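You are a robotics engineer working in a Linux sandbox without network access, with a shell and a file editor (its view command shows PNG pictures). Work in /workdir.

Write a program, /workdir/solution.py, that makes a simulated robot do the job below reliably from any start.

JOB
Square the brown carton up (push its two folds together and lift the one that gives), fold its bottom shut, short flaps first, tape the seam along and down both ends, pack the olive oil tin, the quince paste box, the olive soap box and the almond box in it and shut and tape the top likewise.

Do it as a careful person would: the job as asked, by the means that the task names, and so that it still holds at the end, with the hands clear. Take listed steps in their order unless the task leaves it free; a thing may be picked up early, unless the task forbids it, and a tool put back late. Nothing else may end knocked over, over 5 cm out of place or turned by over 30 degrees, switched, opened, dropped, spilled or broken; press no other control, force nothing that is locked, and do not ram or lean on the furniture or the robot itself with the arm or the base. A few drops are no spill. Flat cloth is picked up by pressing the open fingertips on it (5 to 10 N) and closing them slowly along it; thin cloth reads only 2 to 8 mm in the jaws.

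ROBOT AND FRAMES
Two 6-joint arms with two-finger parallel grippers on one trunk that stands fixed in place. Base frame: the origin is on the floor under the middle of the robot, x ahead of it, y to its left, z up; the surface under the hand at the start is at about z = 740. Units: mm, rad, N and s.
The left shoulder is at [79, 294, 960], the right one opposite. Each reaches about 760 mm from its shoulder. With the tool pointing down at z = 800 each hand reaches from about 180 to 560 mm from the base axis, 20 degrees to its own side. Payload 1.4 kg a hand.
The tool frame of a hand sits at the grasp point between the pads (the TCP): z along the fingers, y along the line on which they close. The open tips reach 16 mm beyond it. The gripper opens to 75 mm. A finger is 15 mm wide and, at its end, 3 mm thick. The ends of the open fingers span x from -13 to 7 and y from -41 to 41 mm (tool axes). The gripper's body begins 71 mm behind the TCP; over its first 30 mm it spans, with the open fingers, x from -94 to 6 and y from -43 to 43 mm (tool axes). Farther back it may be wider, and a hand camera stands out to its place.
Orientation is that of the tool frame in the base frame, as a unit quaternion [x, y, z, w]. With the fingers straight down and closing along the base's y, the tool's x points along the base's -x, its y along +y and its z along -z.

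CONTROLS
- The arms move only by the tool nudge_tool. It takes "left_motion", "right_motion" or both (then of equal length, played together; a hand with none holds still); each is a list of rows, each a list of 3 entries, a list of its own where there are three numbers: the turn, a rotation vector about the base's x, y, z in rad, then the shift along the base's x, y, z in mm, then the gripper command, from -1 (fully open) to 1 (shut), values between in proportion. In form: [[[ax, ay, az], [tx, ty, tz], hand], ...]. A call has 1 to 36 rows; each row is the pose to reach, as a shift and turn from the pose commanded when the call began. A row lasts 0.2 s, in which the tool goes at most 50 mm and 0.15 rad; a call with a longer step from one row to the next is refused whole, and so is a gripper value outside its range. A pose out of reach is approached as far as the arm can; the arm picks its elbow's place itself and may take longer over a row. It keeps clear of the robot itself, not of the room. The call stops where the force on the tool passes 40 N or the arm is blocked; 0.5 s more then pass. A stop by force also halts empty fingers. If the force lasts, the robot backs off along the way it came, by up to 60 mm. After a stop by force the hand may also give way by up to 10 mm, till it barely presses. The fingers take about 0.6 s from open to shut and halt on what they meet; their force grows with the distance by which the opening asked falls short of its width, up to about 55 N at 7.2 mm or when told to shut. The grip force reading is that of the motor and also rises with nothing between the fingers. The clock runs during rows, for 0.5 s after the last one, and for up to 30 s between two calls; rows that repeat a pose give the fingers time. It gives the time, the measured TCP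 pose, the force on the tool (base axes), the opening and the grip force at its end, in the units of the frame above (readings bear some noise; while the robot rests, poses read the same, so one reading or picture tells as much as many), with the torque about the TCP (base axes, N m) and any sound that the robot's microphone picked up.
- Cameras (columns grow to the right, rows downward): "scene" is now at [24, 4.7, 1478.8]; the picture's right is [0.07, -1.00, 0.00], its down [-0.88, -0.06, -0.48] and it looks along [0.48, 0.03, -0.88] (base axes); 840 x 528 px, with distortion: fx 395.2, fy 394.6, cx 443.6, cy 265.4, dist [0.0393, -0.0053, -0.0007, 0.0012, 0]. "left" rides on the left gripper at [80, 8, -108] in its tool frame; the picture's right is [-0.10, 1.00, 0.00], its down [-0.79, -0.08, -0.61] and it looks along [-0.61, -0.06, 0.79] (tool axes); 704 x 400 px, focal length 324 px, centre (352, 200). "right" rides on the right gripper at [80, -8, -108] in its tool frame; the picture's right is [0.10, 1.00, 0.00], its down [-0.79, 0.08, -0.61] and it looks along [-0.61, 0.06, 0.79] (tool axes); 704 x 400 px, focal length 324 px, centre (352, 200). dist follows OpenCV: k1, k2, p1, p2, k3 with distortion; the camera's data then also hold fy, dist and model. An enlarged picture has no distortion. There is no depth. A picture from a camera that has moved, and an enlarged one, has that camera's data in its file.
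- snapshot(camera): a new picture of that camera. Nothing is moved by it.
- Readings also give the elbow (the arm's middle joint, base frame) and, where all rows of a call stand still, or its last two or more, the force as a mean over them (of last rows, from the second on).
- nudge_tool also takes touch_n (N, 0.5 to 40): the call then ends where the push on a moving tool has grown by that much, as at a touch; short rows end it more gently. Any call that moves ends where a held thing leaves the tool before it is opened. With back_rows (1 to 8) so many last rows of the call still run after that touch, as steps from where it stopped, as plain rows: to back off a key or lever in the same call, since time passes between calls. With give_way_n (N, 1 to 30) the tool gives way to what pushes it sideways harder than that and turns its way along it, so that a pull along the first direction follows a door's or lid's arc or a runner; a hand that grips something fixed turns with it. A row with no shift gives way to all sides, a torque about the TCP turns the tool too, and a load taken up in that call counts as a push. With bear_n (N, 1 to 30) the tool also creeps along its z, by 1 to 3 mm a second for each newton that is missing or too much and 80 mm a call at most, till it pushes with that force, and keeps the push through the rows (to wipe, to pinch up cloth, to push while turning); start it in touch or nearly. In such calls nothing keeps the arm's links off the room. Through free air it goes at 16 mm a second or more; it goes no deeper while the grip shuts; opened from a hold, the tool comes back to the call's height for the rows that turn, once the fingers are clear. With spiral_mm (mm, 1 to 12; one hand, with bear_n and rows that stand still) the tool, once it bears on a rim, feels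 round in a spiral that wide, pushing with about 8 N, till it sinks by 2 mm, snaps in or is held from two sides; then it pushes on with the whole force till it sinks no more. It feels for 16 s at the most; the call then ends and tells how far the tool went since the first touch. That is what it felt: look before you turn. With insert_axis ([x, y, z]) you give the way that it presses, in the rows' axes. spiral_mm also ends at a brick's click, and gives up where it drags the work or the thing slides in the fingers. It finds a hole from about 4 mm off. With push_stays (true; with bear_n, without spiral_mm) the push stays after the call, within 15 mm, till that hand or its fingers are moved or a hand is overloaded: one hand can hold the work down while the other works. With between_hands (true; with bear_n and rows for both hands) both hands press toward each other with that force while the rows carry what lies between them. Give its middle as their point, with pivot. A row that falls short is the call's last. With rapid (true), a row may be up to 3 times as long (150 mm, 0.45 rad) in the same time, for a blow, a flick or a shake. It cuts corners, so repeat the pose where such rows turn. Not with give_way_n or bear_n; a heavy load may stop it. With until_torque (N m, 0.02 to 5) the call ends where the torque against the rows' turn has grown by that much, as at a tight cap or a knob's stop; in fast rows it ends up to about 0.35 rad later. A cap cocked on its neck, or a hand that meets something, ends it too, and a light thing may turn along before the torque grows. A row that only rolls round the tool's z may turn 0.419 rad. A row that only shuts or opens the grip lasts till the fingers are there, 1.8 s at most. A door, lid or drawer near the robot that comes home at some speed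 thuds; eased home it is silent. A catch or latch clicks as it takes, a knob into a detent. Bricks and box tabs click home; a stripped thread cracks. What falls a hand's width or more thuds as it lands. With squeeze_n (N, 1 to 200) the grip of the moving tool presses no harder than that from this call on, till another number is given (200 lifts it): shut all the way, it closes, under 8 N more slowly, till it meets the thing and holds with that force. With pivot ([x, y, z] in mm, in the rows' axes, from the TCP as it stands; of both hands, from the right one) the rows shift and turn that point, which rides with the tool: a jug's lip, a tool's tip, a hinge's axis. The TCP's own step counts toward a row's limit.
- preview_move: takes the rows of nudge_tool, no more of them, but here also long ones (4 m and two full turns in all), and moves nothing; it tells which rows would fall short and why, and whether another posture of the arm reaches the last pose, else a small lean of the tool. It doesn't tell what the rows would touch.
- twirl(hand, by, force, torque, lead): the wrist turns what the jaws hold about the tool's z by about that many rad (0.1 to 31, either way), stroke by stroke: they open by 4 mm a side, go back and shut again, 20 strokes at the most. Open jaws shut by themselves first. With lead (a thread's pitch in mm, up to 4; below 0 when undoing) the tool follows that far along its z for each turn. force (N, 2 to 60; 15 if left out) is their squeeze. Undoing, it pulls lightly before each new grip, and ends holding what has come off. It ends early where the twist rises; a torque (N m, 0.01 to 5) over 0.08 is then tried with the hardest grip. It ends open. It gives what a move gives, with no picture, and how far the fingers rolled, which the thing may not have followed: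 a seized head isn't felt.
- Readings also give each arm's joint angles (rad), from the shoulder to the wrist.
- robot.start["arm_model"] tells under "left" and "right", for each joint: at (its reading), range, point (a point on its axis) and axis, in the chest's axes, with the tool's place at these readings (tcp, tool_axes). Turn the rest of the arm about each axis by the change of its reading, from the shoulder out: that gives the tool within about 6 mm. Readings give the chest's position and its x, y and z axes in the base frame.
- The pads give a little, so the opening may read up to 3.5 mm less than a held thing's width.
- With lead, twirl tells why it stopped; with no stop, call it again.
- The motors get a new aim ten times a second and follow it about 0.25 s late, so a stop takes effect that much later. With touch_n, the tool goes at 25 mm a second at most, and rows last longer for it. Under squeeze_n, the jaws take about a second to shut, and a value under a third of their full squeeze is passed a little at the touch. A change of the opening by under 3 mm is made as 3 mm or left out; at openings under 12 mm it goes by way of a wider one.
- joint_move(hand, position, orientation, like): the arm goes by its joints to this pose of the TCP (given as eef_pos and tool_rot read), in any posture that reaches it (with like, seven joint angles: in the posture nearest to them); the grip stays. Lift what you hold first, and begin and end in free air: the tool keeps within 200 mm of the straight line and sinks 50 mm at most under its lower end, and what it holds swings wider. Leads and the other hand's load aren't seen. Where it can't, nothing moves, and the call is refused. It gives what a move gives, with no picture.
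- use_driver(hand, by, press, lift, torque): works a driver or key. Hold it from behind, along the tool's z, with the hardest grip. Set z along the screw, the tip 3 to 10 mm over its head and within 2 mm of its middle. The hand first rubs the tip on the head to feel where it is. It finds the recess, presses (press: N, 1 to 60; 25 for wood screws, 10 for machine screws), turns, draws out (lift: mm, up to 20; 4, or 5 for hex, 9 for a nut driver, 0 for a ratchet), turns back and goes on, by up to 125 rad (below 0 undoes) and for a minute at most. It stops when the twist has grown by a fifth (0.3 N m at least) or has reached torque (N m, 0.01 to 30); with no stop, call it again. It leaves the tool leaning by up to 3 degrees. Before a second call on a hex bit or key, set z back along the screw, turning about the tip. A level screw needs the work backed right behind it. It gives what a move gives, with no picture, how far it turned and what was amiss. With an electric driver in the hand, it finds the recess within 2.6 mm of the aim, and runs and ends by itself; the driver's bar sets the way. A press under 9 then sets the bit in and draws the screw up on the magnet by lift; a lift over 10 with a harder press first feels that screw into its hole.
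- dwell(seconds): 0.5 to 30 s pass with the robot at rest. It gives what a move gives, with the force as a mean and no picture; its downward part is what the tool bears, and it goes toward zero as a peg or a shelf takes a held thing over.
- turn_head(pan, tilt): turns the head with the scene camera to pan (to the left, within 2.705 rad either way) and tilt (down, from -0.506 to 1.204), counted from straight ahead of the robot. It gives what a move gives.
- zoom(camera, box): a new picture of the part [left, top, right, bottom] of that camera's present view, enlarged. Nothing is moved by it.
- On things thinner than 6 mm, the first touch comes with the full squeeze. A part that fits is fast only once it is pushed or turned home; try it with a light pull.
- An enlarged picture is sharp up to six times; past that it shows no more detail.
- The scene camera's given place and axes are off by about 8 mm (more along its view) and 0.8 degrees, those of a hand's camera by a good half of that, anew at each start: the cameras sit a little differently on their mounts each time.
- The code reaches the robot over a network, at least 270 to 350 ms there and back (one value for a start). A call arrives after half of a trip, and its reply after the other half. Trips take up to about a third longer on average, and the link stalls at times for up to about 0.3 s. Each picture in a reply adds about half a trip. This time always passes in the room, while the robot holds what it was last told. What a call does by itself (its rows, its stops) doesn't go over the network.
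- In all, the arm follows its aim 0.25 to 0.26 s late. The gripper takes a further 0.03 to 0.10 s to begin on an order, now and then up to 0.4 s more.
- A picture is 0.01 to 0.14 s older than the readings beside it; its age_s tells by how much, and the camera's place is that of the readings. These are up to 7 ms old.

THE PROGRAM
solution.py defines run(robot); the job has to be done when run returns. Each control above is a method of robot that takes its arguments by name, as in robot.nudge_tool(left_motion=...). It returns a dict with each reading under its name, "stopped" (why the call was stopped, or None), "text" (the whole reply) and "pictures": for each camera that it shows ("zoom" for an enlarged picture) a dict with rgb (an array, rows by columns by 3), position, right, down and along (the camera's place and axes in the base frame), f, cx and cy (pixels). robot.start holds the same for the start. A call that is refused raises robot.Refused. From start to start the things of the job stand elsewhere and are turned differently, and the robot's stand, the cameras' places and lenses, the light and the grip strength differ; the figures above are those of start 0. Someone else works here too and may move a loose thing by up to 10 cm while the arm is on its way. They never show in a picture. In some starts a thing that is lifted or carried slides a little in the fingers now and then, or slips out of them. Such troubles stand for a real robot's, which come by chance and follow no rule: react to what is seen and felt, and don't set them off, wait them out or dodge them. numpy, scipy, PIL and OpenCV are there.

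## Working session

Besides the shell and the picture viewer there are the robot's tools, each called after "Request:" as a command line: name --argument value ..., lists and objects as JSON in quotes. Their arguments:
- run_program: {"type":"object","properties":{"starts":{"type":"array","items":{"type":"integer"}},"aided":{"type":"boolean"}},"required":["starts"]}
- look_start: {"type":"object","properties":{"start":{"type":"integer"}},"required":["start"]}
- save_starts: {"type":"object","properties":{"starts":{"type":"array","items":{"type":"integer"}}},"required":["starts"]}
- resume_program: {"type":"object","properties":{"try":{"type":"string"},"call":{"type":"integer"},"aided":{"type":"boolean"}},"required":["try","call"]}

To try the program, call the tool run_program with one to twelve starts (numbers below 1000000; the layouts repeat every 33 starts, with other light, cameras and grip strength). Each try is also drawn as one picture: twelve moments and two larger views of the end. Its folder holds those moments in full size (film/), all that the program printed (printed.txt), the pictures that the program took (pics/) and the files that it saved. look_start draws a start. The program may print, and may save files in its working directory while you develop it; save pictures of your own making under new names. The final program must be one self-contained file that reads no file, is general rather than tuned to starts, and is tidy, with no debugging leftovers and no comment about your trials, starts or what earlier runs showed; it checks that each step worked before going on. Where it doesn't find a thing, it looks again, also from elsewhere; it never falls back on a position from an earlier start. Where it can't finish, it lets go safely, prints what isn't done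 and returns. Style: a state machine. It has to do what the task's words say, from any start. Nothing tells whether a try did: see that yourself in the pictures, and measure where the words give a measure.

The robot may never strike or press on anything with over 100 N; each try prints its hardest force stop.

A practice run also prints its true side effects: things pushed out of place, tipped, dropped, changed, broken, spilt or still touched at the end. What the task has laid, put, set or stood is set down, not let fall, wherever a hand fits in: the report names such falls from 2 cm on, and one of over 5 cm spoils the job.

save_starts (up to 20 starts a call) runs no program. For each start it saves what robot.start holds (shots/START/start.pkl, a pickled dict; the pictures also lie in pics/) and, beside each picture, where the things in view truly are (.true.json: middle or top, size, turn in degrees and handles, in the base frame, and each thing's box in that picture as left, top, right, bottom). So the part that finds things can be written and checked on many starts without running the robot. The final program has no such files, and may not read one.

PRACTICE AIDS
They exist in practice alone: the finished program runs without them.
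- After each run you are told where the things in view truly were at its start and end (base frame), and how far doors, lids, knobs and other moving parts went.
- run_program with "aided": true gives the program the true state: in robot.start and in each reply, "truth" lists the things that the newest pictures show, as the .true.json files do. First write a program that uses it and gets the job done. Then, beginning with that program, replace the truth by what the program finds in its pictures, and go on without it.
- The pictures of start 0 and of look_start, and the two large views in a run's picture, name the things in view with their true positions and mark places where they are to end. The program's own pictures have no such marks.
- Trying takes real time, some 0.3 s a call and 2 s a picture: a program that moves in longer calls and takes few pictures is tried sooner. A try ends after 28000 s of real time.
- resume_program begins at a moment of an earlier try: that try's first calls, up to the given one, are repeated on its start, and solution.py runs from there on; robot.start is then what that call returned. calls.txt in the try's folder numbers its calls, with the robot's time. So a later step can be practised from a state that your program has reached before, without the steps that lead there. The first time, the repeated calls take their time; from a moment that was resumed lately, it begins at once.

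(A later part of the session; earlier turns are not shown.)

Request:
run_program --starts '[74,75,76,77,78,79,80,81,82,83,84,85]' --aided true

```text
start 74: the program ran to its end; ended at 1106 s after 442 calls; force stops 0; side effects: none; picture: runs/162_start74/film.png
truly, at the start (base frame, mm): brown carton middle [430.0, -135.0, 742.0], turned -96.0 degrees; olive oil tin middle [454.0, 86.0, 759.0], turned -135.0 degrees; brown carton inside top [385.0, -130.0, 818.0], turned -96.0 degrees; quince paste box middle [375.0, 231.0, 756.0], turned 56.0 degrees; olive soap box middle [620.0, 61.0, 755.0], turned -32.0 degrees; almond box middle [635.0, 278.0, 759.0], turned 171.0 degrees; brown carton left bottom flap middle [349.0, -91.0, 748.0], turned to 0.0 degrees (shut 90.0, open 0.0); brown carton front bottom flap middle [341.0, -126.0, 742.0], turned to 0.0 degrees (shut 90.0, open 0.0); brown carton left wall middle [433.0, -100.0, 748.0], turned to 2.0 degrees (shut 90.0, open 0.0); brown carton back bottom flap middle [327.0, -275.0, 751.0], turned to 0.0 degrees (shut 90.0, open 0.0); brown carton back wall middle [415.0, -284.0, 751.0], turned to 178.0 degrees (shut 90.0, open 0.0); brown carton left top flap middle [518.0, -108.0, 748.0], turned to 0.0 degrees (shut 90.0, open 0.0); brown carton front top flap middle [518.0, -143.0, 742.0], turned to 0.0 degrees (shut 90.0, open 0.0); brown carton back top flap middle [503.0, -292.0, 751.0], turned to 0.0 degrees (shut 90.0, open 0.0)
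truly, at the end (base frame, mm): brown carton middle [500.0, -9.0, 792.0], turned -38.0 degrees; olive oil tin middle [455.0, -122.0, 766.0], turned 142.0 degrees; brown carton inside top [452.0, -69.0, 748.0], turned -38.0 degrees; quince paste box middle [492.0, -53.0, 762.0], turned -38.0 degrees; olive soap box middle [441.0, -107.0, 799.0], turned -37.0 degrees; almond box middle [491.0, -52.0, 797.0], turned 141.0 degrees; green tape gun middle [580.0, -480.0, 769.0], turned 25.0 degrees; spindle block middle [450.0, 838.0, 755.0], turned -90.0 degrees
truly, parts that move: brown carton left bottom flap turns from 90 (shut) to 0 (open) degrees: 0 at the start, -2.6 to 163.2 on the way, 92.3 at the end; brown carton front bottom flap turns from 90 (shut) to 0 (open) degrees: 0 at the start, -3.3 to 90.4 on the way, 90 at the end; brown carton left wall turns from 90 (shut) to 0 (open) degrees: 2 at the start, 2 to 135 on the way, 87.4 at the end; brown carton back bottom flap turns from 90 (shut) to 0 (open) degrees: 0 at the start, -3.3 to 90.4 on the way, 90 at the end; brown carton back wall turns from 90 (shut) to 0 (open) degrees: 178 at the start, 45 to 178 on the way, 92.6 at the end; brown carton left top flap turns from 90 (shut) to 0 (open) degrees: 0 at the start, 0 to 163.1 on the way, 95.7 at the end; brown carton front top flap turns from 90 (shut) to 0 (open) degrees: 0 at the start, -1.5 to 90.4 on the way, 90.3 at the end; brown carton back top flap turns from 90 (shut) to 0 (open) degrees: 0 at the start, -0.3 to 90.3 on the way, 90.3 at the end

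start 75: the program ran to its end; ended at 1113 s after 453 calls; force stops 0; side effects: none; picture: runs/162_start75/film.png
truly, at the start (base frame, mm): olive oil tin middle [346.0, -20.0, 759.0], turned -109.0 degrees; brown carton inside top [414.0, -221.0, 818.0], turned -105.0 degrees; quince paste box middle [399.0, 157.0, 756.0], turned -49.0 degrees; olive soap box middle [507.0, -50.0, 755.0], turned -118.0 degrees; almond box middle [582.0, 115.0, 759.0], turned 121.0 degrees; brown carton left bottom flap middle [383.0, -176.0, 748.0], turned to 0.0 degrees (shut 90.0, open 0.0); brown carton front bottom flap middle [371.0, -209.0, 742.0], turned to 0.0 degrees (shut 90.0, open 0.0); brown carton left wall middle [466.0, -198.0, 748.0], turned to 2.0 degrees (shut 90.0, open 0.0); brown carton back bottom flap middle [333.0, -354.0, 751.0], turned to 0.0 degrees (shut 90.0, open 0.0); brown carton back wall middle [419.0, -377.0, 751.0], turned to 178.0 degrees (shut 90.0, open 0.0); brown carton left top flap middle [548.0, -219.0, 748.0], turned to 0.0 degrees (shut 90.0, open 0.0); brown carton front top flap middle [543.0, -254.0, 742.0], turned to 0.0 degrees (shut 90.0, open 0.0); brown carton back top flap middle [505.0, -399.0, 751.0], turned to 0.0 degrees (shut 90.0, open 0.0); spindle block middle [400.0, 738.0, 755.0], turned -90.0 degrees
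truly, at the end (base frame, mm): brown carton middle [503.0, -10.0, 792.0], turned -39.0 degrees; olive oil tin middle [453.0, -119.0, 765.0], turned -36.0 degrees; quince paste box middle [495.0, -58.0, 762.0], turned -39.0 degrees; olive soap box middle [447.0, -115.0, 799.0], turned -35.0 degrees; almond box middle [494.0, -55.0, 797.0], turned 143.0 degrees; green tape gun middle [483.0, -625.0, 769.0], turned 15.0 degrees; spindle block middle [400.0, 738.0, 755.0], turned -90.0 degrees; steel press disc middle [560.0, 746.0, 806.0], turned 0.0 degrees; woven press mat middle [560.0, 798.0, 806.0], turned 0.0 degrees
truly, parts that move: brown carton left bottom flap turns from 90 (shut) to 0 (open) degrees: 0 at the start, -1.3 to 160 on the way, 90.1 at the end; brown carton front bottom flap turns from 90 (shut) to 0 (open) degrees: 0 at the start, 0 to 90.4 on the way, 90 at the end; brown carton left wall turns from 90 (shut) to 0 (open) degrees: 2 at the start, 2 to 135 on the way, 87.4 at the end; brown carton back bottom flap turns from 90 (shut) to 0 (open) degrees: 0 at the start, -0.3 to 90.4 on the way, 90 at the end; brown carton back wall turns from 90 (shut) to 0 (open) degrees: 178 at the start, 45 to 178 on the way, 92.6 at the end; brown carton left top flap turns from 90 (shut) to 0 (open) degrees: 0 at the start, -1.5 to 160.4 on the way, 93.8 at the end; brown carton front top flap turns from 90 (shut) to 0 (open) degrees: 0 at the start, -0.9 to 90.4 on the way, 90.3 at the end; brown carton back top flap turns from 90 (shut) to 0 (open) degrees: 0 at the start, -1.6 to 90.3 on the way, 90.3 at the end

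start 76: the program ran to its end; ended at 1155 s after 464 calls; force stops 0; side effects: none; picture: runs/162_start76/film.png
truly, at the start (base frame, mm): brown carton middle [434.0, -272.0, 742.0], turned -72.0 degrees; olive oil tin middle [327.0, -34.0, 759.0], turned 110.0 degrees; brown carton inside top [391.0, -285.0, 818.0], turned -72.0 degrees; quince paste box middle [420.0, 84.0, 756.0], turned -177.0 degrees; olive soap box middle [444.0, -45.0, 755.0], turned -142.0 degrees; almond box middle [645.0, 124.0, 759.0], turned -169.0 degrees; brown carton left bottom flap middle [342.0, -264.0, 748.0], turned to 0.0 degrees (shut 90.0, open 0.0); brown carton front bottom flap middle [349.0, -299.0, 742.0], turned to 0.0 degrees (shut 90.0, open 0.0); brown carton left wall middle [423.0, -238.0, 748.0], turned to 2.0 degrees (shut 90.0, open 0.0); brown carton back bottom flap middle [395.0, -442.0, 751.0], turned to 0.0 degrees (shut 90.0, open 0.0); brown carton back wall middle [480.0, -414.0, 751.0], turned to 178.0 degrees (shut 90.0, open 0.0); brown carton left top flap middle [504.0, -212.0, 748.0], turned to 0.0 degrees (shut 90.0, open 0.0); brown carton front top flap middle [518.0, -244.0, 742.0], turned to 0.0 degrees (shut 90.0, open 0.0); brown carton back top flap middle [564.0, -387.0, 751.0], turned to 0.0 degrees (shut 90.0, open 0.0); spindle block middle [400.0, 738.0, 755.0], turned -90.0 degrees
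truly, at the end (base frame, mm): olive oil tin middle [439.0, -123.0, 765.0], turned 138.0 degrees; brown carton inside top [447.0, -77.0, 748.0], turned -41.0 degrees; quince paste box middle [487.0, -62.0, 762.0], turned 139.0 degrees; olive soap box middle [443.0, -116.0, 799.0], turned 137.0 degrees; spindle block middle [400.0, 738.0, 755.0], turned -90.0 degrees; steel press disc middle [560.0, 746.0, 806.0], turned 0.0 degrees; green tape gun middle [562.0, -620.0, 769.0], turned 15.0 degrees; woven press mat middle [560.0, 798.0, 806.0], turned 0.0 degrees
truly, parts that move: brown carton left bottom flap turns from 90 (shut) to 0 (open) degrees: 0 at the start, -1 to 163 on the way, 90.1 at the end; brown carton front bottom flap turns from 90 (shut) to 0 (open) degrees: 0 at the start, -3.7 to 90.6 on the way, 90 at the end; brown carton left wall turns from 90 (shut) to 0 (open) degrees: 2 at the start, 2 to 135 on the way, 87.5 at the end; brown carton back bottom flap turns from 90 (shut) to 0 (open) degrees: 0 at the start, -3.5 to 90.3 on the way, 90 at the end; brown carton back wall turns from 90 (shut) to 0 (open) degrees: 178 at the start, 45 to 178 on the way, 92.5 at the end; brown carton left top flap turns from 90 (shut) to 0 (open) degrees: 0 at the start, 0 to 162.7 on the way, 95.1 at the end; brown carton front top flap turns from 90 (shut) to 0 (open) degrees: 0 at the start, -3.4 to 90.3 on the way, 90.3 at the end; brown carton back top flap turns from 90 (shut) to 0 (open) degrees: 0 at the start, -4.6 to 90.4 on the way, 90.3 at the end

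start 77: the program ran to its end; ended at 1105 s after 455 calls; force stops 0; side effects: none; picture: runs/162_start77/film.png
truly, at the start (base frame, mm): brown carton middle [512.0, -103.0, 742.0], turned -64.0 degrees; olive oil tin middle [465.0, 112.0, 759.0], turned 16.0 degrees; brown carton inside top [472.0, -122.0, 818.0], turned -64.0 degrees; quince paste box middle [529.0, 317.0, 756.0], turned -58.0 degrees; olive soap box middle [742.0, 58.0, 755.0], turned -122.0 degrees; almond box middle [602.0, 164.0, 759.0], turned 173.0 degrees; brown carton left bottom flap middle [421.0, -108.0, 748.0], turned to 0.0 degrees (shut 90.0, open 0.0); brown carton front bottom flap middle [432.0, -142.0, 742.0], turned to 0.0 degrees (shut 90.0, open 0.0); brown carton left wall middle [497.0, -71.0, 748.0], turned to 2.0 degrees (shut 90.0, open 0.0); brown carton back bottom flap middle [498.0, -276.0, 751.0], turned to 0.0 degrees (shut 90.0, open 0.0); brown carton left top flap middle [574.0, -34.0, 748.0], turned to 0.0 degrees (shut 90.0, open 0.0); brown carton back wall middle [578.0, -238.0, 751.0], turned to 178.0 degrees (shut 90.0, open 0.0); brown carton front top flap middle [592.0, -64.0, 742.0], turned to 0.0 degrees (shut 90.0, open 0.0); brown carton back top flap middle [658.0, -199.0, 751.0], turned to 0.0 degrees (shut 90.0, open 0.0)
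truly, at the end (base frame, mm): brown carton middle [499.0, -21.0, 792.0], turned -41.0 degrees; olive oil tin middle [450.0, -133.0, 766.0], turned -40.0 degrees; brown carton inside top [449.0, -79.0, 748.0], turned -41.0 degrees; quince paste box middle [491.0, -65.0, 762.0], turned -42.0 degrees; olive soap box middle [444.0, -128.0, 799.0], turned 141.0 degrees; almond box middle [496.0, -66.0, 797.0], turned 138.0 degrees
truly, parts that move: brown carton left bottom flap turns from 90 (shut) to 0 (open) degrees: 0 at the start, -1 to 161.5 on the way, 90.5 at the end; brown carton front bottom flap turns from 90 (shut) to 0 (open) degrees: 0 at the start, -0.8 to 90.4 on the way, 90 at the end; brown carton left wall turns from 90 (shut) to 0 (open) degrees: 2 at the start, 2 to 135 on the way, 87.4 at the end; brown carton back bottom flap turns from 90 (shut) to 0 (open) degrees: 0 at the start, -1.2 to 90.4 on the way, 90 at the end; brown carton left top flap turns from 90 (shut) to 0 (open) degrees: 0 at the start, -0.5 to 160.4 on the way, 93.6 at the end; brown carton back wall turns from 90 (shut) to 0 (open) degrees: 178 at the start, 45 to 178 on the way, 92.6 at the end; brown carton front top flap turns from 90 (shut) to 0 (open) degrees: 0 at the start, -2.6 to 90.4 on the way, 90.3 at the end; brown carton back top flap turns from 90 (shut) to 0 (open) degrees: 0 at the start, -0.3 to 90.3 on the way, 90.3 at the end

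start 78: the program ran to its end; ended at 1283 s after 527 calls; force stops 0; side effects: none; picture: runs/162_start78/film.png
truly, at the start (base frame, mm): brown carton middle [500.0, -275.0, 742.0], turned -90.0 degrees; olive oil tin middle [365.0, -101.0, 759.0], turned -162.0 degrees; brown carton inside top [455.0, -275.0, 818.0], turned -90.0 degrees; quince paste box middle [520.0, 137.0, 756.0], turned -130.0 degrees; olive soap box middle [679.0, -47.0, 755.0], turned -175.0 degrees; almond box middle [658.0, 96.0, 759.0], turned 144.0 degrees; brown carton left bottom flap middle [415.0, -240.0, 748.0], turned to 0.0 degrees (shut 90.0, open 0.0); brown carton front bottom flap middle [411.0, -275.0, 742.0], turned to 0.0 degrees (shut 90.0, open 0.0); brown carton left wall middle [500.0, -240.0, 748.0], turned to 2.0 degrees (shut 90.0, open 0.0); brown carton back bottom flap middle [411.0, -425.0, 751.0], turned to 0.0 degrees (shut 90.0, open 0.0); brown carton back wall middle [500.0, -425.0, 751.0], turned to 178.0 degrees (shut 90.0, open 0.0); brown carton left top flap middle [585.0, -240.0, 748.0], turned to 0.0 degrees (shut 90.0, open 0.0); brown carton front top flap middle [589.0, -275.0, 742.0], turned to 0.0 degrees (shut 90.0, open 0.0); spindle block middle [450.0, 688.0, 755.0], turned -90.0 degrees; brown carton back top flap middle [589.0, -425.0, 751.0], turned to 0.0 degrees (shut 90.0, open 0.0)
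truly, at the end (base frame, mm): brown carton middle [508.0, -11.0, 792.0], turned -39.0 degrees; brown carton inside top [459.0, -71.0, 748.0], turned -39.0 degrees; quince paste box middle [497.0, -56.0, 762.0], turned 143.0 degrees; olive soap box middle [450.0, -111.0, 800.0], turned 144.0 degrees; spindle block middle [450.0, 688.0, 755.0], turned -90.0 degrees; green tape gun middle [518.0, -669.0, 769.0], turned 18.0 degrees; steel press disc middle [610.0, 696.0, 806.0], turned 0.0 degrees; woven press mat middle [610.0, 748.0, 806.0], turned 0.0 degrees
truly, parts that move: brown carton left bottom flap turns from 90 (shut) to 0 (open) degrees: 0 at the start, -0.4 to 160.8 on the way, 89.7 at the end; brown carton front bottom flap turns from 90 (shut) to 0 (open) degrees: 0 at the start, 0 to 90.4 on the way, 90 at the end; brown carton left wall turns from 90 (shut) to 0 (open) degrees: 2 at the start, 2 to 135 on the way, 87.4 at the end; brown carton back bottom flap turns from 90 (shut) to 0 (open) degrees: 0 at the start, -1.6 to 90.3 on the way, 90 at the end; brown carton back wall turns from 90 (shut) to 0 (open) degrees: 178 at the start, 45 to 178 on the way, 92.6 at the end; brown carton left top flap turns from 90 (shut) to 0 (open) degrees: 0 at the start, 0 to 161 on the way, 94.3 at the end; brown carton front top flap turns from 90 (shut) to 0 (open) degrees: 0 at the start, -1.4 to 90.3 on the way, 90.3 at the end; brown carton back top flap turns from 90 (shut) to 0 (open) degrees: 0 at the start, -1.2 to 90.3 on the way, 90.3 at the end

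start 79: the program ran to its end; ended at 1196 s after 490 calls; force stops 0; side effects: none; picture: runs/162_start79/film.png
truly, at the start (base frame, mm): brown carton middle [457.0, -290.0, 742.0], turned -10.0 degrees; olive oil tin middle [421.0, -42.0, 759.0], turned -13.0 degrees; brown carton inside top [450.0, -334.0, 818.0], turned -10.0 degrees; quince paste box middle [428.0, 132.0, 756.0], turned -56.0 degrees; olive soap box middle [635.0, 111.0, 755.0], turned 115.0 degrees; almond box middle [619.0, -86.0, 759.0], turned -66.0 degrees; brown carton left wall middle [423.0, -284.0, 748.0], turned to 2.0 degrees (shut 90.0, open 0.0); brown carton left top flap middle [437.0, -200.0, 748.0], turned to 0.0 degrees (shut 90.0, open 0.0); brown carton left bottom flap middle [408.0, -367.0, 748.0], turned to 0.0 degrees (shut 90.0, open 0.0); brown carton front top flap middle [473.0, -202.0, 742.0], turned to 0.0 degrees (shut 90.0, open 0.0); brown carton front bottom flap middle [442.0, -377.0, 742.0], turned to 0.0 degrees (shut 90.0, open 0.0); brown carton back wall middle [605.0, -315.0, 751.0], turned to 178.0 degrees (shut 90.0, open 0.0); spindle block middle [450.0, 688.0, 755.0], turned -90.0 degrees; brown carton back top flap middle [620.0, -228.0, 751.0], turned to 0.0 degrees (shut 90.0, open 0.0); brown carton back bottom flap middle [590.0, -403.0, 751.0], turned to 0.0 degrees (shut 90.0, open 0.0); brown carton right top flap middle [654.0, -238.0, 744.0], turned to -0.0 degrees (shut 90.0, open 0.0)
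truly, at the end (base frame, mm): brown carton middle [496.0, 3.0, 792.0], turned -36.0 degrees; olive oil tin middle [427.0, -99.0, 766.0], turned -36.0 degrees; quince paste box middle [497.0, -35.0, 762.0], turned -37.0 degrees; almond box middle [495.0, -36.0, 797.0], turned -38.0 degrees; spindle block middle [450.0, 688.0, 755.0], turned -90.0 degrees; steel press disc middle [610.0, 696.0, 806.0], turned 0.0 degrees; green tape gun middle [588.0, -686.0, 769.0], turned 14.0 degrees; woven press mat middle [610.0, 748.0, 806.0], turned 0.0 degrees
truly, parts that move: brown carton left wall turns from 90 (shut) to 0 (open) degrees: 2 at the start, 2 to 135 on the way, 89.2 at the end; brown carton left top flap turns from 90 (shut) to 0 (open) degrees: 0 at the start, 0 to 134.1 on the way, 90 at the end; brown carton left bottom flap turns from 90 (shut) to 0 (open) degrees: 0 at the start, 0 to 163.4 on the way, 89.7 at the end; brown carton front top flap turns from 90 (shut) to 0 (open) degrees: 0 at the start, -0.7 to 90.3 on the way, 90.3 at the end; brown carton front bottom flap turns from 90 (shut) to 0 (open) degrees: 0 at the start, -3.2 to 90.5 on the way, 90 at the end; brown carton back wall turns from 90 (shut) to 0 (open) degrees: 178 at the start, 45 to 178 on the way, 90.8 at the end; brown carton back top flap turns from 90 (shut) to 0 (open) degrees: 0 at the start, -4.2 to 90.3 on the way, 90.3 at the end; brown carton back bottom flap turns from 90 (shut) to 0 (open) degrees: 0 at the start, -2.9 to 90.3 on the way, 90 at the end

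start 80: the program ran to its end; ended at 1204 s after 470 calls; force stops 0; side effects: none; picture: runs/162_start80/film.png
truly, at the start (base frame, mm): brown carton middle [400.0, -75.0, 742.0], turned -90.0 degrees; olive oil tin middle [264.0, 101.0, 759.0], turned 86.0 degrees; brown carton inside top [355.0, -75.0, 818.0], turned -90.0 degrees; quince paste box middle [455.0, 331.0, 756.0], turned -35.0 degrees; olive soap box middle [545.0, 126.0, 755.0], turned 119.0 degrees; almond box middle [352.0, 225.0, 759.0], turned -99.0 degrees; brown carton left bottom flap middle [315.0, -40.0, 748.0], turned to 0.0 degrees (shut 90.0, open 0.0); brown carton front bottom flap middle [311.0, -75.0, 742.0], turned to 0.0 degrees (shut 90.0, open 0.0); brown carton left wall middle [400.0, -40.0, 748.0], turned to 2.0 degrees (shut 90.0, open 0.0); brown carton back bottom flap middle [311.0, -225.0, 751.0], turned to 0.0 degrees (shut 90.0, open 0.0); brown carton back wall middle [400.0, -225.0, 751.0], turned to 178.0 degrees (shut 90.0, open 0.0); brown carton left top flap middle [485.0, -40.0, 748.0], turned to 0.0 degrees (shut 90.0, open 0.0); brown carton front top flap middle [489.0, -75.0, 742.0], turned to 0.0 degrees (shut 90.0, open 0.0); brown carton back top flap middle [489.0, -225.0, 751.0], turned to 0.0 degrees (shut 90.0, open 0.0)
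truly, at the end (base frame, mm): brown carton middle [501.0, 3.0, 792.0], turned -37.0 degrees; brown carton inside top [455.0, -58.0, 748.0], turned -37.0 degrees; quince paste box middle [499.0, -36.0, 762.0], turned -36.0 degrees; olive soap box middle [453.0, -105.0, 799.0], turned 145.0 degrees; almond box middle [499.0, -41.0, 797.0], turned -36.0 degrees; green tape gun middle [431.0, -484.0, 769.0], turned 22.0 degrees
truly, parts that move: brown carton left bottom flap turns from 90 (shut) to 0 (open) degrees: 0 at the start, -0.1 to 163.8 on the way, 92 at the end; brown carton front bottom flap turns from 90 (shut) to 0 (open) degrees: 0 at the start, 0 to 90.5 on the way, 90 at the end; brown carton left wall turns from 90 (shut) to 0 (open) degrees: 2 at the start, 2 to 135 on the way, 87.5 at the end; brown carton back bottom flap turns from 90 (shut) to 0 (open) degrees: 0 at the start, -0.7 to 90.4 on the way, 90 at the end; brown carton back wall turns from 90 (shut) to 0 (open) degrees: 178 at the start, 45 to 178 on the way, 92.5 at the end; brown carton left top flap turns from 90 (shut) to 0 (open) degrees: 0 at the start, 0 to 163.5 on the way, 95.6 at the end; brown carton front top flap turns from 90 (shut) to 0 (open) degrees: 0 at the start, -2 to 90.4 on the way, 90.3 at the end; brown carton back top flap turns from 90 (shut) to 0 (open) degrees: 0 at the start, -1.6 to 90.3 on the way, 90.3 at the end

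start 81: the program ran to its end; ended at 994 s after 417 calls; force stops 0; side effects: none; picture: runs/162_start81/film.png
truly, at the start (base frame, mm): brown carton middle [499.0, -145.0, 742.0], turned -78.0 degrees; olive oil tin middle [472.0, 95.0, 759.0], turned -105.0 degrees; brown carton inside top [456.0, -154.0, 818.0], turned -78.0 degrees; quince paste box middle [337.0, 92.0, 756.0], turned -58.0 degrees; olive soap box middle [465.0, 252.0, 755.0], turned 21.0 degrees; almond box middle [669.0, 17.0, 759.0], turned 164.0 degrees; brown carton left bottom flap middle [409.0, -128.0, 748.0], turned to 0.0 degrees (shut 90.0, open 0.0); brown carton front bottom flap middle [412.0, -163.0, 742.0], turned to 0.0 degrees (shut 90.0, open 0.0); brown carton back bottom flap middle [443.0, -310.0, 751.0], turned to 0.0 degrees (shut 90.0, open 0.0); brown carton left wall middle [492.0, -110.0, 748.0], turned to 2.0 degrees (shut 90.0, open 0.0); brown carton back wall middle [530.0, -291.0, 751.0], turned to 178.0 degrees (shut 90.0, open 0.0); brown carton left top flap middle [575.0, -93.0, 748.0], turned to 0.0 degrees (shut 90.0, open 0.0); brown carton front top flap middle [586.0, -126.0, 742.0], turned to 0.0 degrees (shut 90.0, open 0.0); brown carton back top flap middle [617.0, -273.0, 751.0], turned to 0.0 degrees (shut 90.0, open 0.0); green tape gun middle [526.0, -522.0, 769.0], turned 30.0 degrees
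truly, at the end (base frame, mm): brown carton middle [345.0, -120.0, 866.0], turned -30.0 degrees; olive oil tin middle [545.0, 323.0, 759.0], turned -47.0 degrees; brown carton inside top [383.0, -53.0, 911.0], turned -30.0 degrees; quince paste box middle [335.0, 354.0, 756.0], turned -2.0 degrees; olive soap box middle [428.0, 331.0, 755.0], turned 90.0 degrees; almond box middle [340.0, 252.0, 759.0], turned 177.0 degrees; green tape gun middle [520.0, -520.0, 769.0], turned 30.0 degrees; spindle block middle [400.0, 788.0, 755.0], turned -90.0 degrees; steel press disc middle [560.0, 796.0, 806.0], turned 0.0 degrees
truly, parts that move: brown carton left bottom flap turns from 90 (shut) to 0 (open) degrees: 0 at the start, -0.7 to 163.2 on the way, 94.5 at the end; brown carton front bottom flap turns from 90 (shut) to 0 (open) degrees: 0 at the start, -1.6 to 90.5 on the way, 90.4 at the end; brown carton back bottom flap turns from 90 (shut) to 0 (open) degrees: 0 at the start, -1.7 to 90.4 on the way, 90.4 at the end; brown carton left wall turns from 90 (shut) to 0 (open) degrees: 2 at the start, 2 to 135 on the way, 87.8 at the end; brown carton back wall turns from 90 (shut) to 0 (open) degrees: 178 at the start, 45 to 178 on the way, 92.2 at the end; brown carton left top flap turns from 90 (shut) to 0 (open) degrees: 0 at the start, 0 to 1 on the way, 0.9 at the end; brown carton front top flap turns from 90 (shut) to 0 (open) degrees: 0 at the start, -0.9 to 6.4 on the way, 1.6 at the end; brown carton back top flap turns from 90 (shut) to 0 (open) degrees: 0 at the start, -0.8 to 3.6 on the way, 0.7 at the end

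start 82: the program ran to its end; ended at 1232 s after 486 calls; force stops 0; side effects: none; picture: runs/162_start82/film.png
truly, at the start (base frame, mm): brown carton middle [506.0, -241.0, 742.0], turned -57.0 degrees; olive oil tin middle [441.0, 41.0, 759.0], turned 102.0 degrees; brown carton inside top [469.0, -266.0, 818.0], turned -57.0 degrees; quince paste box middle [452.0, 245.0, 756.0], turned -177.0 degrees; olive soap box middle [577.0, 193.0, 755.0], turned 56.0 degrees; almond box middle [715.0, 23.0, 759.0], turned -134.0 degrees; brown carton left bottom flap middle [416.0, -259.0, 748.0], turned to 0.0 degrees (shut 90.0, open 0.0); brown carton front bottom flap middle [432.0, -290.0, 742.0], turned to 0.0 degrees (shut 90.0, open 0.0); brown carton left wall middle [487.0, -212.0, 748.0], turned to 2.0 degrees (shut 90.0, open 0.0); brown carton left top flap middle [558.0, -165.0, 748.0], turned to 0.0 degrees (shut 90.0, open 0.0); spindle block middle [500.0, 788.0, 755.0], turned -90.0 degrees; brown carton front top flap middle [581.0, -193.0, 742.0], turned to 0.0 degrees (shut 90.0, open 0.0); brown carton back bottom flap middle [514.0, -415.0, 751.0], turned to 0.0 degrees (shut 90.0, open 0.0); brown carton back wall middle [589.0, -367.0, 751.0], turned to 178.0 degrees (shut 90.0, open 0.0)
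truly, at the end (base frame, mm): brown carton middle [503.0, 1.0, 792.0], turned -37.0 degrees; olive oil tin middle [453.0, -105.0, 765.0], turned 145.0 degrees; quince paste box middle [504.0, -44.0, 762.0], turned 145.0 degrees; olive soap box middle [451.0, -108.0, 799.0], turned -35.0 degrees; almond box middle [504.0, -44.0, 797.0], turned 144.0 degrees; green tape gun middle [580.0, -593.0, 769.0], turned 11.0 degrees; spindle block middle [500.0, 788.0, 755.0], turned -90.0 degrees
truly, parts that move: brown carton left bottom flap turns from 90 (shut) to 0 (open) degrees: 0 at the start, -0.9 to 162.2 on the way, 91.4 at the end; brown carton front bottom flap turns from 90 (shut) to 0 (open) degrees: 0 at the start, 0 to 90.4 on the way, 90 at the end; brown carton left wall turns from 90 (shut) to 0 (open) degrees: 2 at the start, 2 to 135 on the way, 87.4 at the end; brown carton left top flap turns from 90 (shut) to 0 (open) degrees: 0 at the start, 0 to 162.6 on the way, 95 at the end; brown carton front top flap turns from 90 (shut) to 0 (open) degrees: 0 at the start, -0.1 to 90.3 on the way, 90.3 at the end; brown carton back bottom flap turns from 90 (shut) to 0 (open) degrees: 0 at the start, 0 to 90.4 on the way, 90 at the end; brown carton back wall turns from 90 (shut) to 0 (open) degrees: 178 at the start, 45 to 178 on the way, 92.6 at the end; brown carton back top flap turns from 90 (shut) to 0 (open) degrees: 0 at the start, -1.3 to 90.3 on the way, 90.3 at the end

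start 83: the program ran to its end; ended at 1134 s after 467 calls; force stops 0; side effects: none; picture: runs/162_start83/film.png
truly, at the start (base frame, mm): brown carton middle [403.0, -172.0, 742.0], turned -74.0 degrees; olive oil tin middle [617.0, 110.0, 759.0], turned 156.0 degrees; brown carton inside top [360.0, -184.0, 818.0], turned -74.0 degrees; quince paste box middle [430.0, 83.0, 756.0], turned 163.0 degrees; olive soap box middle [545.0, -17.0, 755.0], turned 139.0 degrees; almond box middle [625.0, -142.0, 759.0], turned 114.0 degrees; brown carton left bottom flap middle [311.0, -161.0, 748.0], turned to 0.0 degrees (shut 90.0, open 0.0); brown carton front bottom flap middle [317.0, -196.0, 742.0], turned to 0.0 degrees (shut 90.0, open 0.0); brown carton left wall middle [393.0, -138.0, 748.0], turned to 2.0 degrees (shut 90.0, open 0.0); brown carton back bottom flap middle [358.0, -340.0, 751.0], turned to 0.0 degrees (shut 90.0, open 0.0); brown carton back wall middle [443.0, -316.0, 751.0], turned to 178.0 degrees (shut 90.0, open 0.0); brown carton left top flap middle [475.0, -115.0, 748.0], turned to 0.0 degrees (shut 90.0, open 0.0); brown carton front top flap middle [488.0, -148.0, 742.0], turned to 0.0 degrees (shut 90.0, open 0.0); brown carton back top flap middle [529.0, -292.0, 751.0], turned to 0.0 degrees (shut 90.0, open 0.0); spindle block middle [450.0, 738.0, 755.0], turned -90.0 degrees
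truly, at the end (base frame, mm): brown carton middle [503.0, -5.0, 792.0], turned -38.0 degrees; olive oil tin middle [449.0, -109.0, 765.0], turned 144.0 degrees; brown carton inside top [456.0, -65.0, 748.0], turned -38.0 degrees; quince paste box middle [500.0, -48.0, 762.0], turned 143.0 degrees; olive soap box middle [453.0, -113.0, 799.0], turned 145.0 degrees; almond box middle [501.0, -47.0, 797.0], turned 142.0 degrees; spindle block middle [450.0, 738.0, 755.0], turned -90.0 degrees; steel press disc middle [610.0, 746.0, 806.0], turned 0.0 degrees
truly, parts that move: brown carton left bottom flap turns from 90 (shut) to 0 (open) degrees: 0 at the start, -0.5 to 162.1 on the way, 90.9 at the end; brown carton front bottom flap turns from 90 (shut) to 0 (open) degrees: 0 at the start, -3.6 to 90.4 on the way, 90 at the end; brown carton left wall turns from 90 (shut) to 0 (open) degrees: 2 at the start, 2 to 135 on the way, 87.5 at the end; brown carton back bottom flap turns from 90 (shut) to 0 (open) degrees: 0 at the start, -3.5 to 90.3 on the way, 90 at the end; brown carton back wall turns from 90 (shut) to 0 (open) degrees: 178 at the start, 45 to 178 on the way, 92.5 at the end; brown carton left top flap turns from 90 (shut) to 0 (open) degrees: 0 at the start, 0 to 161.9 on the way, 94.1 at the end; brown carton front top flap turns from 90 (shut) to 0 (open) degrees: 0 at the start, -1 to 90.4 on the way, 90.3 at the end; brown carton back top flap turns from 90 (shut) to 0 (open) degrees: 0 at the start, -1.1 to 90.3 on the way, 90.3 at the end

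start 84: the program ran to its end; ended at 939 s after 373 calls; force stops 0; side effects: none; picture: runs/162_start84/film.png
truly, at the start (base frame, mm): brown carton middle [368.0, -74.0, 742.0], turned -62.0 degrees; olive oil tin middle [395.0, 156.0, 759.0], turned -20.0 degrees; brown carton inside top [329.0, -95.0, 818.0], turned -62.0 degrees; quince paste box middle [441.0, 341.0, 756.0], turned -77.0 degrees; olive soap box middle [638.0, 110.0, 755.0], turned 31.0 degrees; almond box middle [631.0, 262.0, 759.0], turned -4.0 degrees; brown carton left bottom flap middle [277.0, -83.0, 748.0], turned to 0.0 degrees (shut 90.0, open 0.0); brown carton front bottom flap middle [290.0, -116.0, 742.0], turned to 0.0 degrees (shut 90.0, open 0.0); brown carton left wall middle [352.0, -43.0, 748.0], turned to 2.0 degrees (shut 90.0, open 0.0); brown carton back bottom flap middle [360.0, -248.0, 751.0], turned to 0.0 degrees (shut 90.0, open 0.0); brown carton left top flap middle [427.0, -3.0, 748.0], turned to 0.0 degrees (shut 90.0, open 0.0); brown carton back wall middle [439.0, -206.0, 751.0], turned to 178.0 degrees (shut 90.0, open 0.0); brown carton front top flap middle [447.0, -32.0, 742.0], turned to 0.0 degrees (shut 90.0, open 0.0); brown carton back top flap middle [517.0, -164.0, 751.0], turned to 0.0 degrees (shut 90.0, open 0.0); green tape gun middle [523.0, -445.0, 769.0], turned 28.0 degrees
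truly, at the end (base frame, mm): brown carton middle [379.0, -137.0, 866.0], turned -35.0 degrees; olive oil tin middle [354.0, 263.0, 759.0], turned -93.0 degrees; brown carton inside top [423.0, -74.0, 911.0], turned -35.0 degrees; quince paste box middle [441.0, 341.0, 756.0], turned -77.0 degrees; olive soap box middle [546.0, 348.0, 755.0], turned 55.0 degrees; almond box middle [520.0, 448.0, 759.0], turned 17.0 degrees; green tape gun middle [526.0, -443.0, 769.0], turned 33.0 degrees
truly, parts that move: brown carton left bottom flap turns from 90 (shut) to 0 (open) degrees: 0 at the start, -1 to 164.4 on the way, 95.4 at the end; brown carton front bottom flap turns from 90 (shut) to 0 (open) degrees: 0 at the start, -4.2 to 90.5 on the way, 90.4 at the end; brown carton left wall turns from 90 (shut) to 0 (open) degrees: 2 at the start, 2 to 135 on the way, 87.9 at the end; brown carton back bottom flap turns from 90 (shut) to 0 (open) degrees: 0 at the start, -3.9 to 90.4 on the way, 90.4 at the end; brown carton left top flap turns from 90 (shut) to 0 (open) degrees: 0 at the start, 0 to 0.9 on the way, 0.8 at the end; brown carton back wall turns from 90 (shut) to 0 (open) degrees: 178 at the start, 45 to 178 on the way, 92.1 at the end; brown carton front top flap turns from 90 (shut) to 0 (open) degrees: 0 at the start, -3.3 to 5 on the way, -0.1 at the end; brown carton back top flap turns from 90 (shut) to 0 (open) degrees: 0 at the start, -2.2 to 4.9 on the way, 0.5 at the end

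start 85: the program ran to its end; ended at 491 s after 230 calls; force stops 0; side effects: parcel almonds on the floor; picture: runs/162_start85/film.png
truly, at the start (base frame, mm): brown carton middle [442.0, -222.0, 742.0], turned -10.0 degrees; olive oil tin middle [370.0, 86.0, 759.0], turned 179.0 degrees; brown carton inside top [434.0, -266.0, 818.0], turned -10.0 degrees; quince paste box middle [456.0, 183.0, 756.0], turned 2.0 degrees; olive soap box middle [496.0, 20.0, 755.0], turned 129.0 degrees; almond box middle [610.0, 126.0, 759.0], turned 71.0 degrees; brown carton left wall middle [408.0, -216.0, 748.0], turned to 2.0 degrees (shut 90.0, open 0.0); brown carton left top flap middle [422.0, -132.0, 748.0], turned to 0.0 degrees (shut 90.0, open 0.0); brown carton left bottom flap middle [393.0, -299.0, 748.0], turned to 0.0 degrees (shut 90.0, open 0.0); brown carton front top flap middle [458.0, -134.0, 742.0], turned to 0.0 degrees (shut 90.0, open 0.0); brown carton front bottom flap middle [427.0, -309.0, 742.0], turned to 0.0 degrees (shut 90.0, open 0.0); brown carton back wall middle [590.0, -248.0, 751.0], turned to 178.0 degrees (shut 90.0, open 0.0); brown carton back top flap middle [605.0, -160.0, 751.0], turned to 0.0 degrees (shut 90.0, open 0.0); brown carton back bottom flap middle [574.0, -335.0, 751.0], turned to 0.0 degrees (shut 90.0, open 0.0); brown carton right top flap middle [639.0, -170.0, 744.0], turned to -0.0 degrees (shut 90.0, open 0.0); spindle block middle [400.0, 788.0, 755.0], turned -90.0 degrees
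truly, at the end (base frame, mm): brown carton middle [473.0, -93.0, 895.0], turned -98.0 degrees; olive oil tin middle [310.0, 354.0, 759.0], turned -178.0 degrees; quince paste box middle [412.0, 138.0, 756.0], turned 28.0 degrees; olive soap box middle [335.0, 264.0, 755.0], turned 155.0 degrees; green tape gun middle [544.0, -509.0, 769.0], turned 12.0 degrees; spindle block middle [400.0, 788.0, 755.0], turned -90.0 degrees; brown carton right top flap middle [372.0, -194.0, 819.0], turned to 1.4 degrees (shut 90.0, open 0.0); brown carton right wall middle [456.0, -207.0, 818.0], turned to 87.4 degrees (shut 90.0, open 0.0); steel press disc middle [560.0, 796.0, 806.0], turned 0.0 degrees
truly, parts that move: brown carton left wall turns from 90 (shut) to 0 (open) degrees: 2 at the start, 2 to 135 on the way, 87.4 at the end; brown carton left top flap turns from 90 (shut) to 0 (open) degrees: 0 at the start, 0 to 0.4 on the way, 0.3 at the end; brown carton left bottom flap turns from 90 (shut) to 0 (open) degrees: 0 at the start, 0 to 162.8 on the way, 93.8 at the end; brown carton front top flap turns from 90 (shut) to 0 (open) degrees: 0 at the start, -1.1 to 2.5 on the way, 1.2 at the end; brown carton front bottom flap turns from 90 (shut) to 0 (open) degrees: 0 at the start, -1.9 to 90.4 on the way, 46.9 at the end; brown carton back wall turns from 90 (shut) to 0 (open) degrees: 178 at the start, 45 to 178 on the way, 92.6 at the end; brown carton back top flap turns from 90 (shut) to 0 (open) degrees: 0 at the start, 0 to 6 on the way, 1.1 at the end; brown carton back bottom flap turns from 90 (shut) to 0 (open) degrees: 0 at the start, -3.8 to 79.3 on the way, 45 at the end
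```

```bash
cd /workdir; ./lg 162 200 '!!|Stopped|moved|leant|Done|Error|thud' | cut -c1-260
```

```text
== 162_start74
[433] lay_gun |Done.
== 162_start75
[443] lay_gun |Done.
== 162_start76
[455] lay_gun |Done.
== 162_start77
[264] stow | >> 270 the left forearm leant on something, up to 5 N
[446] lay_gun |Done.
== 162_start78
[494] lay_gun | >> 496 stopped in row 9 (right hand): the held thing left the tool; the commanded pose is now the measured one |!! lay_gun: stopped in row 9 (right hand): the held thing left 
[516] lay_gun |Done.
== 162_start79
[480] lay_gun |Done.
== 162_start80
[462] lay_gun |Done.
== 162_start81
[406] check_tape | [383 -54 60] g0.94 [98] bbf=90 fbf=90 lbf=94 rbf=94  |Stopped in the state "tape" Not done: taping the bottom, taping the top, packing the olive oil tin, packing the quince paste box, packing the olive so
== 162_start82
[475] lay_gun |Done.
== 162_start83
[458] lay_gun |Done.
== 162_start84
[362 3] check_tape | [423 -74 55] g0.96 [85.8] bbf=90 fbf=90 lbf=95 rbf=93 rtf=0  |Stopped in the state "tape" Not done: taping the bottom, taping the top, packing the olive oil tin, packing the quince paste box, packing the olive so
== 162_start85
[168] take_gun | >> 169 heard: thud, thud | [488 455 -51] err [444.2 -591.4 43.7] g0.83 t110 bbf=46 btf=3 bw=88 fbf=51 ftf=1 lbf=94 ltf=0 lw=92 rtf=0 BAD |!! take_gun: the carton is not between the hands
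[177] take_gun | low grade carton 0.46 [928 -162.1 -97.9] | low grade carton 0.31 [881.5 -101.8 0.9] | low grade carton 0.43 [928.2 -261.4 76.5] | low grade carton -0.11 [902.2 23.6 -7.9] |!! take_gun: the carton is not to be seen
[186] take_gun | low grade carton 0.46 [926.5 -161.4 -97.3] | low grade carton 0.31 [877 -102.9 0.2] | low grade carton 0.43 [925 -256.1 77.4] | low grade carton -0.1 [890.2 13.1 -7.3] |!! take_gun: the carton is not to be seen
[197] take_gun | low grade carton 0.46 [928.8 -161 -97.3] | low grade carton 0.33 [882.2 -107.4 0.2] | low grade carton 0.43 [925.8 -255.4 77.1] | low grade carton -0.07 [950.2 107.6 4.7] |!! take_gun: the carton is not to be seen
[208] take_gun | low grade carton 0.45 [932.9 -170 77.1] | low grade carton 0.29 [879.2 -98.4 1.7] | low grade carton 0.42 [936.2 -259.9 76.3] | low grade carton -0.02 [895.5 -2.6 -7.3] |!! take_gun: the carton is not to be seen
[219] take_gun | low grade carton 0.46 [925.8 -161.4 -97.7] | low grade carton 0.44 [921.6 -158.8 -97.3] | low grade carton 0.43 [923.8 -259.1 76.7] | low grade carton -0.16 [930.2 89.6 -1.3] |!! take_gun: the carton is not to be seen
```

```bash
cd /workdir; ./lg 162_start81 18 | cut -c1-330; ./lg 162_start84 16 | cut -c1-330;  ./lg 162_start85 200 | sed -n '/square/,/168/p' | cut -c1-330
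```

```text
== 162_start81
[103] start_short | [484 -83 8] g0.91 rbf=1 
[110] fold_short | [483 -81 7] g0.88 rbf=38 
[124] fold_long | [484 -78 7] g0.92 
[146] take_gun | [485 -76 5] g0.89 
[159] take_gun | [425 -74 57] g0.89 
[168] take_gun
[168] tape | roller off [-10.1 -5.4 -0.2] slope 85 tilt 87 | [425 -74 57] g0.90 [51.6] bbf=48 fbf=50 lbf=95 rbf=94 rtf=0 | >> 204 heard: snap
[207] check_tape | [421 -70 58] g0.93 [80.5] bbf=90 fbf=90 lbf=95 rbf=94 
[209] tape | roller off [0.4 7.3 -3.8] slope 84 tilt 87 | [421 -70 58] g0.94 [85.8] bbf=90 fbf=90 lbf=95 rbf=94  | >> 243 heard: snap
[246] check_tape | [416 -68 58] g0.94 [84.4] bbf=90 fbf=90 lbf=95 rbf=94 
[248] tape | roller off [-2.5 8.8 -3.9] slope 84 tilt 87 | [416 -68 58] g0.94 [84.9] bbf=90 fbf=90 lbf=95 rbf=94  | >> 281 heard: snap
[284] check_tape | [407 -64 59] g0.93 [81.8] bbf=90 fbf=90 lbf=95 rbf=94 
[286] tape | roller off [-3.4 8.5 -3.5] slope 84 tilt 86 | [407 -64 59] g0.94 [84.9] bbf=90 fbf=90 lbf=95 rbf=94  | >> 324 heard: snap
[327] check_tape | [401 -62 59] g0.94 [98] bbf=90 fbf=90 lbf=95 rbf=94 
[329] tape | roller off [-5.4 10.2 -2.8] slope 84 tilt 86 | [401 -62 59] g0.95 [85.3] bbf=90 fbf=90 lbf=95 rbf=94  | >> 366 heard: snap
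[369] check_tape | [391 -58 60] g0.94 [84] bbf=90 fbf=90 lbf=95 rbf=94 
[371] tape | roller off [-2.6 10.1 -2.4] slope 84 tilt 85 | [391 -58 60] g0.95 [84.4] bbf=90 fbf=90 lbf=95 rbf=94  | >> 391 heard: snap, rip, rip, rip, rip | >> 403 heard: snap
[406] check_tape | [383 -54 60] g0.94 [98] bbf=90 fbf=90 lbf=94 rbf=94  |Stopped in the state "tape" Not done: taping the bottom, taping the top, packing the olive oil tin, packing the quince paste box, packing the olive so
== 162_start84
[150] take_gun
[150] tape | roller off [-12.9 3.5 -3.8] slope 89 tilt 85 | [426 -77 55] g0.89 [54.2] bbf=46 btf=1 fbf=52 lbf=96 rbf=93 rtf=-0 | >> 174 heard: snap | >> 185 heard: snap
[188] check_tape | [431 -74 58] g0.95 [91] bbf=90 fbf=90 lbf=96 rbf=93 rtf=-0 
[190] tape | roller off [-1.2 8.4 -0.5] slope 88 tilt 85 | [431 -74 58] g0.95 [84.4] bbf=90 fbf=90 lbf=96 rbf=93 rtf=-0  | >> 211 heard: snap, rip | >> 220 heard: snap
[223] check_tape | [435 -75 61] g0.95 [84.9] bbf=90 fbf=90 lbf=96 rbf=93 rtf=-0 
[225] tape | roller off [-1.9 8.7 0.4] slope 88 tilt 85 | [435 -75 61] g0.95 [84.4] bbf=90 fbf=90 lbf=96 rbf=93 rtf=-0  | >> 245 heard: snap | >> 255 heard: snap
[258] check_tape | [432 -73 63] g0.95 [98] bbf=90 fbf=90 lbf=96 rbf=93 rtf=-0 
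[260] tape | roller off [-3.6 6.5 -0.2] slope 88 tilt 85 | [432 -73 63] g0.95 [84] bbf=90 fbf=90 lbf=96 rbf=93 rtf=-0  | >> 281 heard: snap, rip, rip | >> 291 heard: snap
[294] check_tape | [434 -72 67] g0.95 [84] bbf=90 fbf=90 lbf=96 rbf=93 rtf=-0 
[296] tape | roller off [-2.7 3.3 -3.2] slope 88 tilt 85 | [434 -72 67] g0.95 [84] bbf=90 fbf=90 lbf=96 rbf=93 rtf=-0 
[299] lay_gun
[307] take_gun | [434 -72 67] g0.96 
[317] take_gun | [420 -76 51] g0.95 
[326] take_gun
[326] tape | roller off [-12.5 3 -4.8] slope 90 tilt 85 | [420 -76 51] g0.95 [84.4] bbf=90 btf=0 fbf=90 lbf=95 rbf=93  | >> 349 heard: snap | >> 359 heard: snap
[362 3] check_tape | [423 -74 55] g0.96 [85.8] bbf=90 fbf=90 lbf=95 rbf=93 rtf=0  |Stopped in the state "tape" Not done: taping the bottom, taping the top, packing the olive oil tin, packing the quince paste box, packing the olive so
[98] square
[112] stand | [511 -42 3] g0.95 [87] t0
[124] start_short | [475 -75 7] g0.92 rbf=-1 
[131] fold_short | [475 -64 6] g0.86 rbf=36 
[146] fold_long | [476 -61 5] g0.92 
[168] take_gun | >> 169 heard: thud, thud | [488 455 -51] err [444.2 -591.4 43.7] g0.83 t110 bbf=46 btf=3 bw=88 fbf=51 ftf=1 lbf=94 ltf=0 lw=92 rtf=0 BAD |!! take_gun: the carton is not between the hands
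```

```bash
cd /workdir; grep -v "^    roller\|^    carton" runs/162_start81/log.txt | sed -n '/\] tape/,$p' | cut -c1-100 | head -60; ./sh 162_start85 3 520 150-172; cp m.png m1.png
```

```text
[168 t402] tape
   >> 184 heard: rip
   >> 185 heard: rip
   >> 188 heard: rip
   >> 189 heard: rip
   >> 191 heard: rip, rip, rip, rip
   >> 193 heard: rip
   >> 201 heard: rip
   >> 204 heard: snap
[207 t496] check_tape
[209 t502] tape
   >> 222 heard: rip
   >> 223 heard: rip
   >> 224 heard: rip
   >> 227 heard: rip
   >> 228 heard: rip
   >> 230 heard: rip, rip, rip, rip
   >> 232 heard: rip
   >> 243 heard: snap
[246 t588] check_tape
[248 t594] tape
   >> 261 heard: rip
   >> 262 heard: rip
   >> 265 heard: rip
   >> 266 heard: rip
   >> 268 heard: rip, rip, rip, rip
   >> 270 heard: rip
   >> 281 heard: snap
[284 t678] check_tape
[286 t684] tape
   >> 303 heard: rip
   >> 304 heard: rip
   >> 305 heard: rip
   >> 306 heard: rip
   >> 309 heard: rip
   >> 311 heard: rip, rip, rip
   >> 313 heard: rip
   >> 324 heard: snap
[327 t774] check_tape
[329 t779] tape
   >> 346 heard: rip
   >> 347 heard: rip
   >> 348 heard: rip
   >> 351 heard: rip
   >> 352 heard: rip
   >> 354 heard: rip, rip, rip, rip
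   >> 356 heard: rip
   >> 366 heard: snap
[369 t868] check_tape
[371 t874] tape
   >> 384 heard: rip
   >> 385 heard: rip
   >> 391 heard: snap, rip, rip, rip, rip
   >> 393 heard: rip
   >> 403 heard: snap
[406 t958] check_tape
Stopped in the state "tape". Not done: taping the bottom, taping the top, packing the olive oil tin,
```

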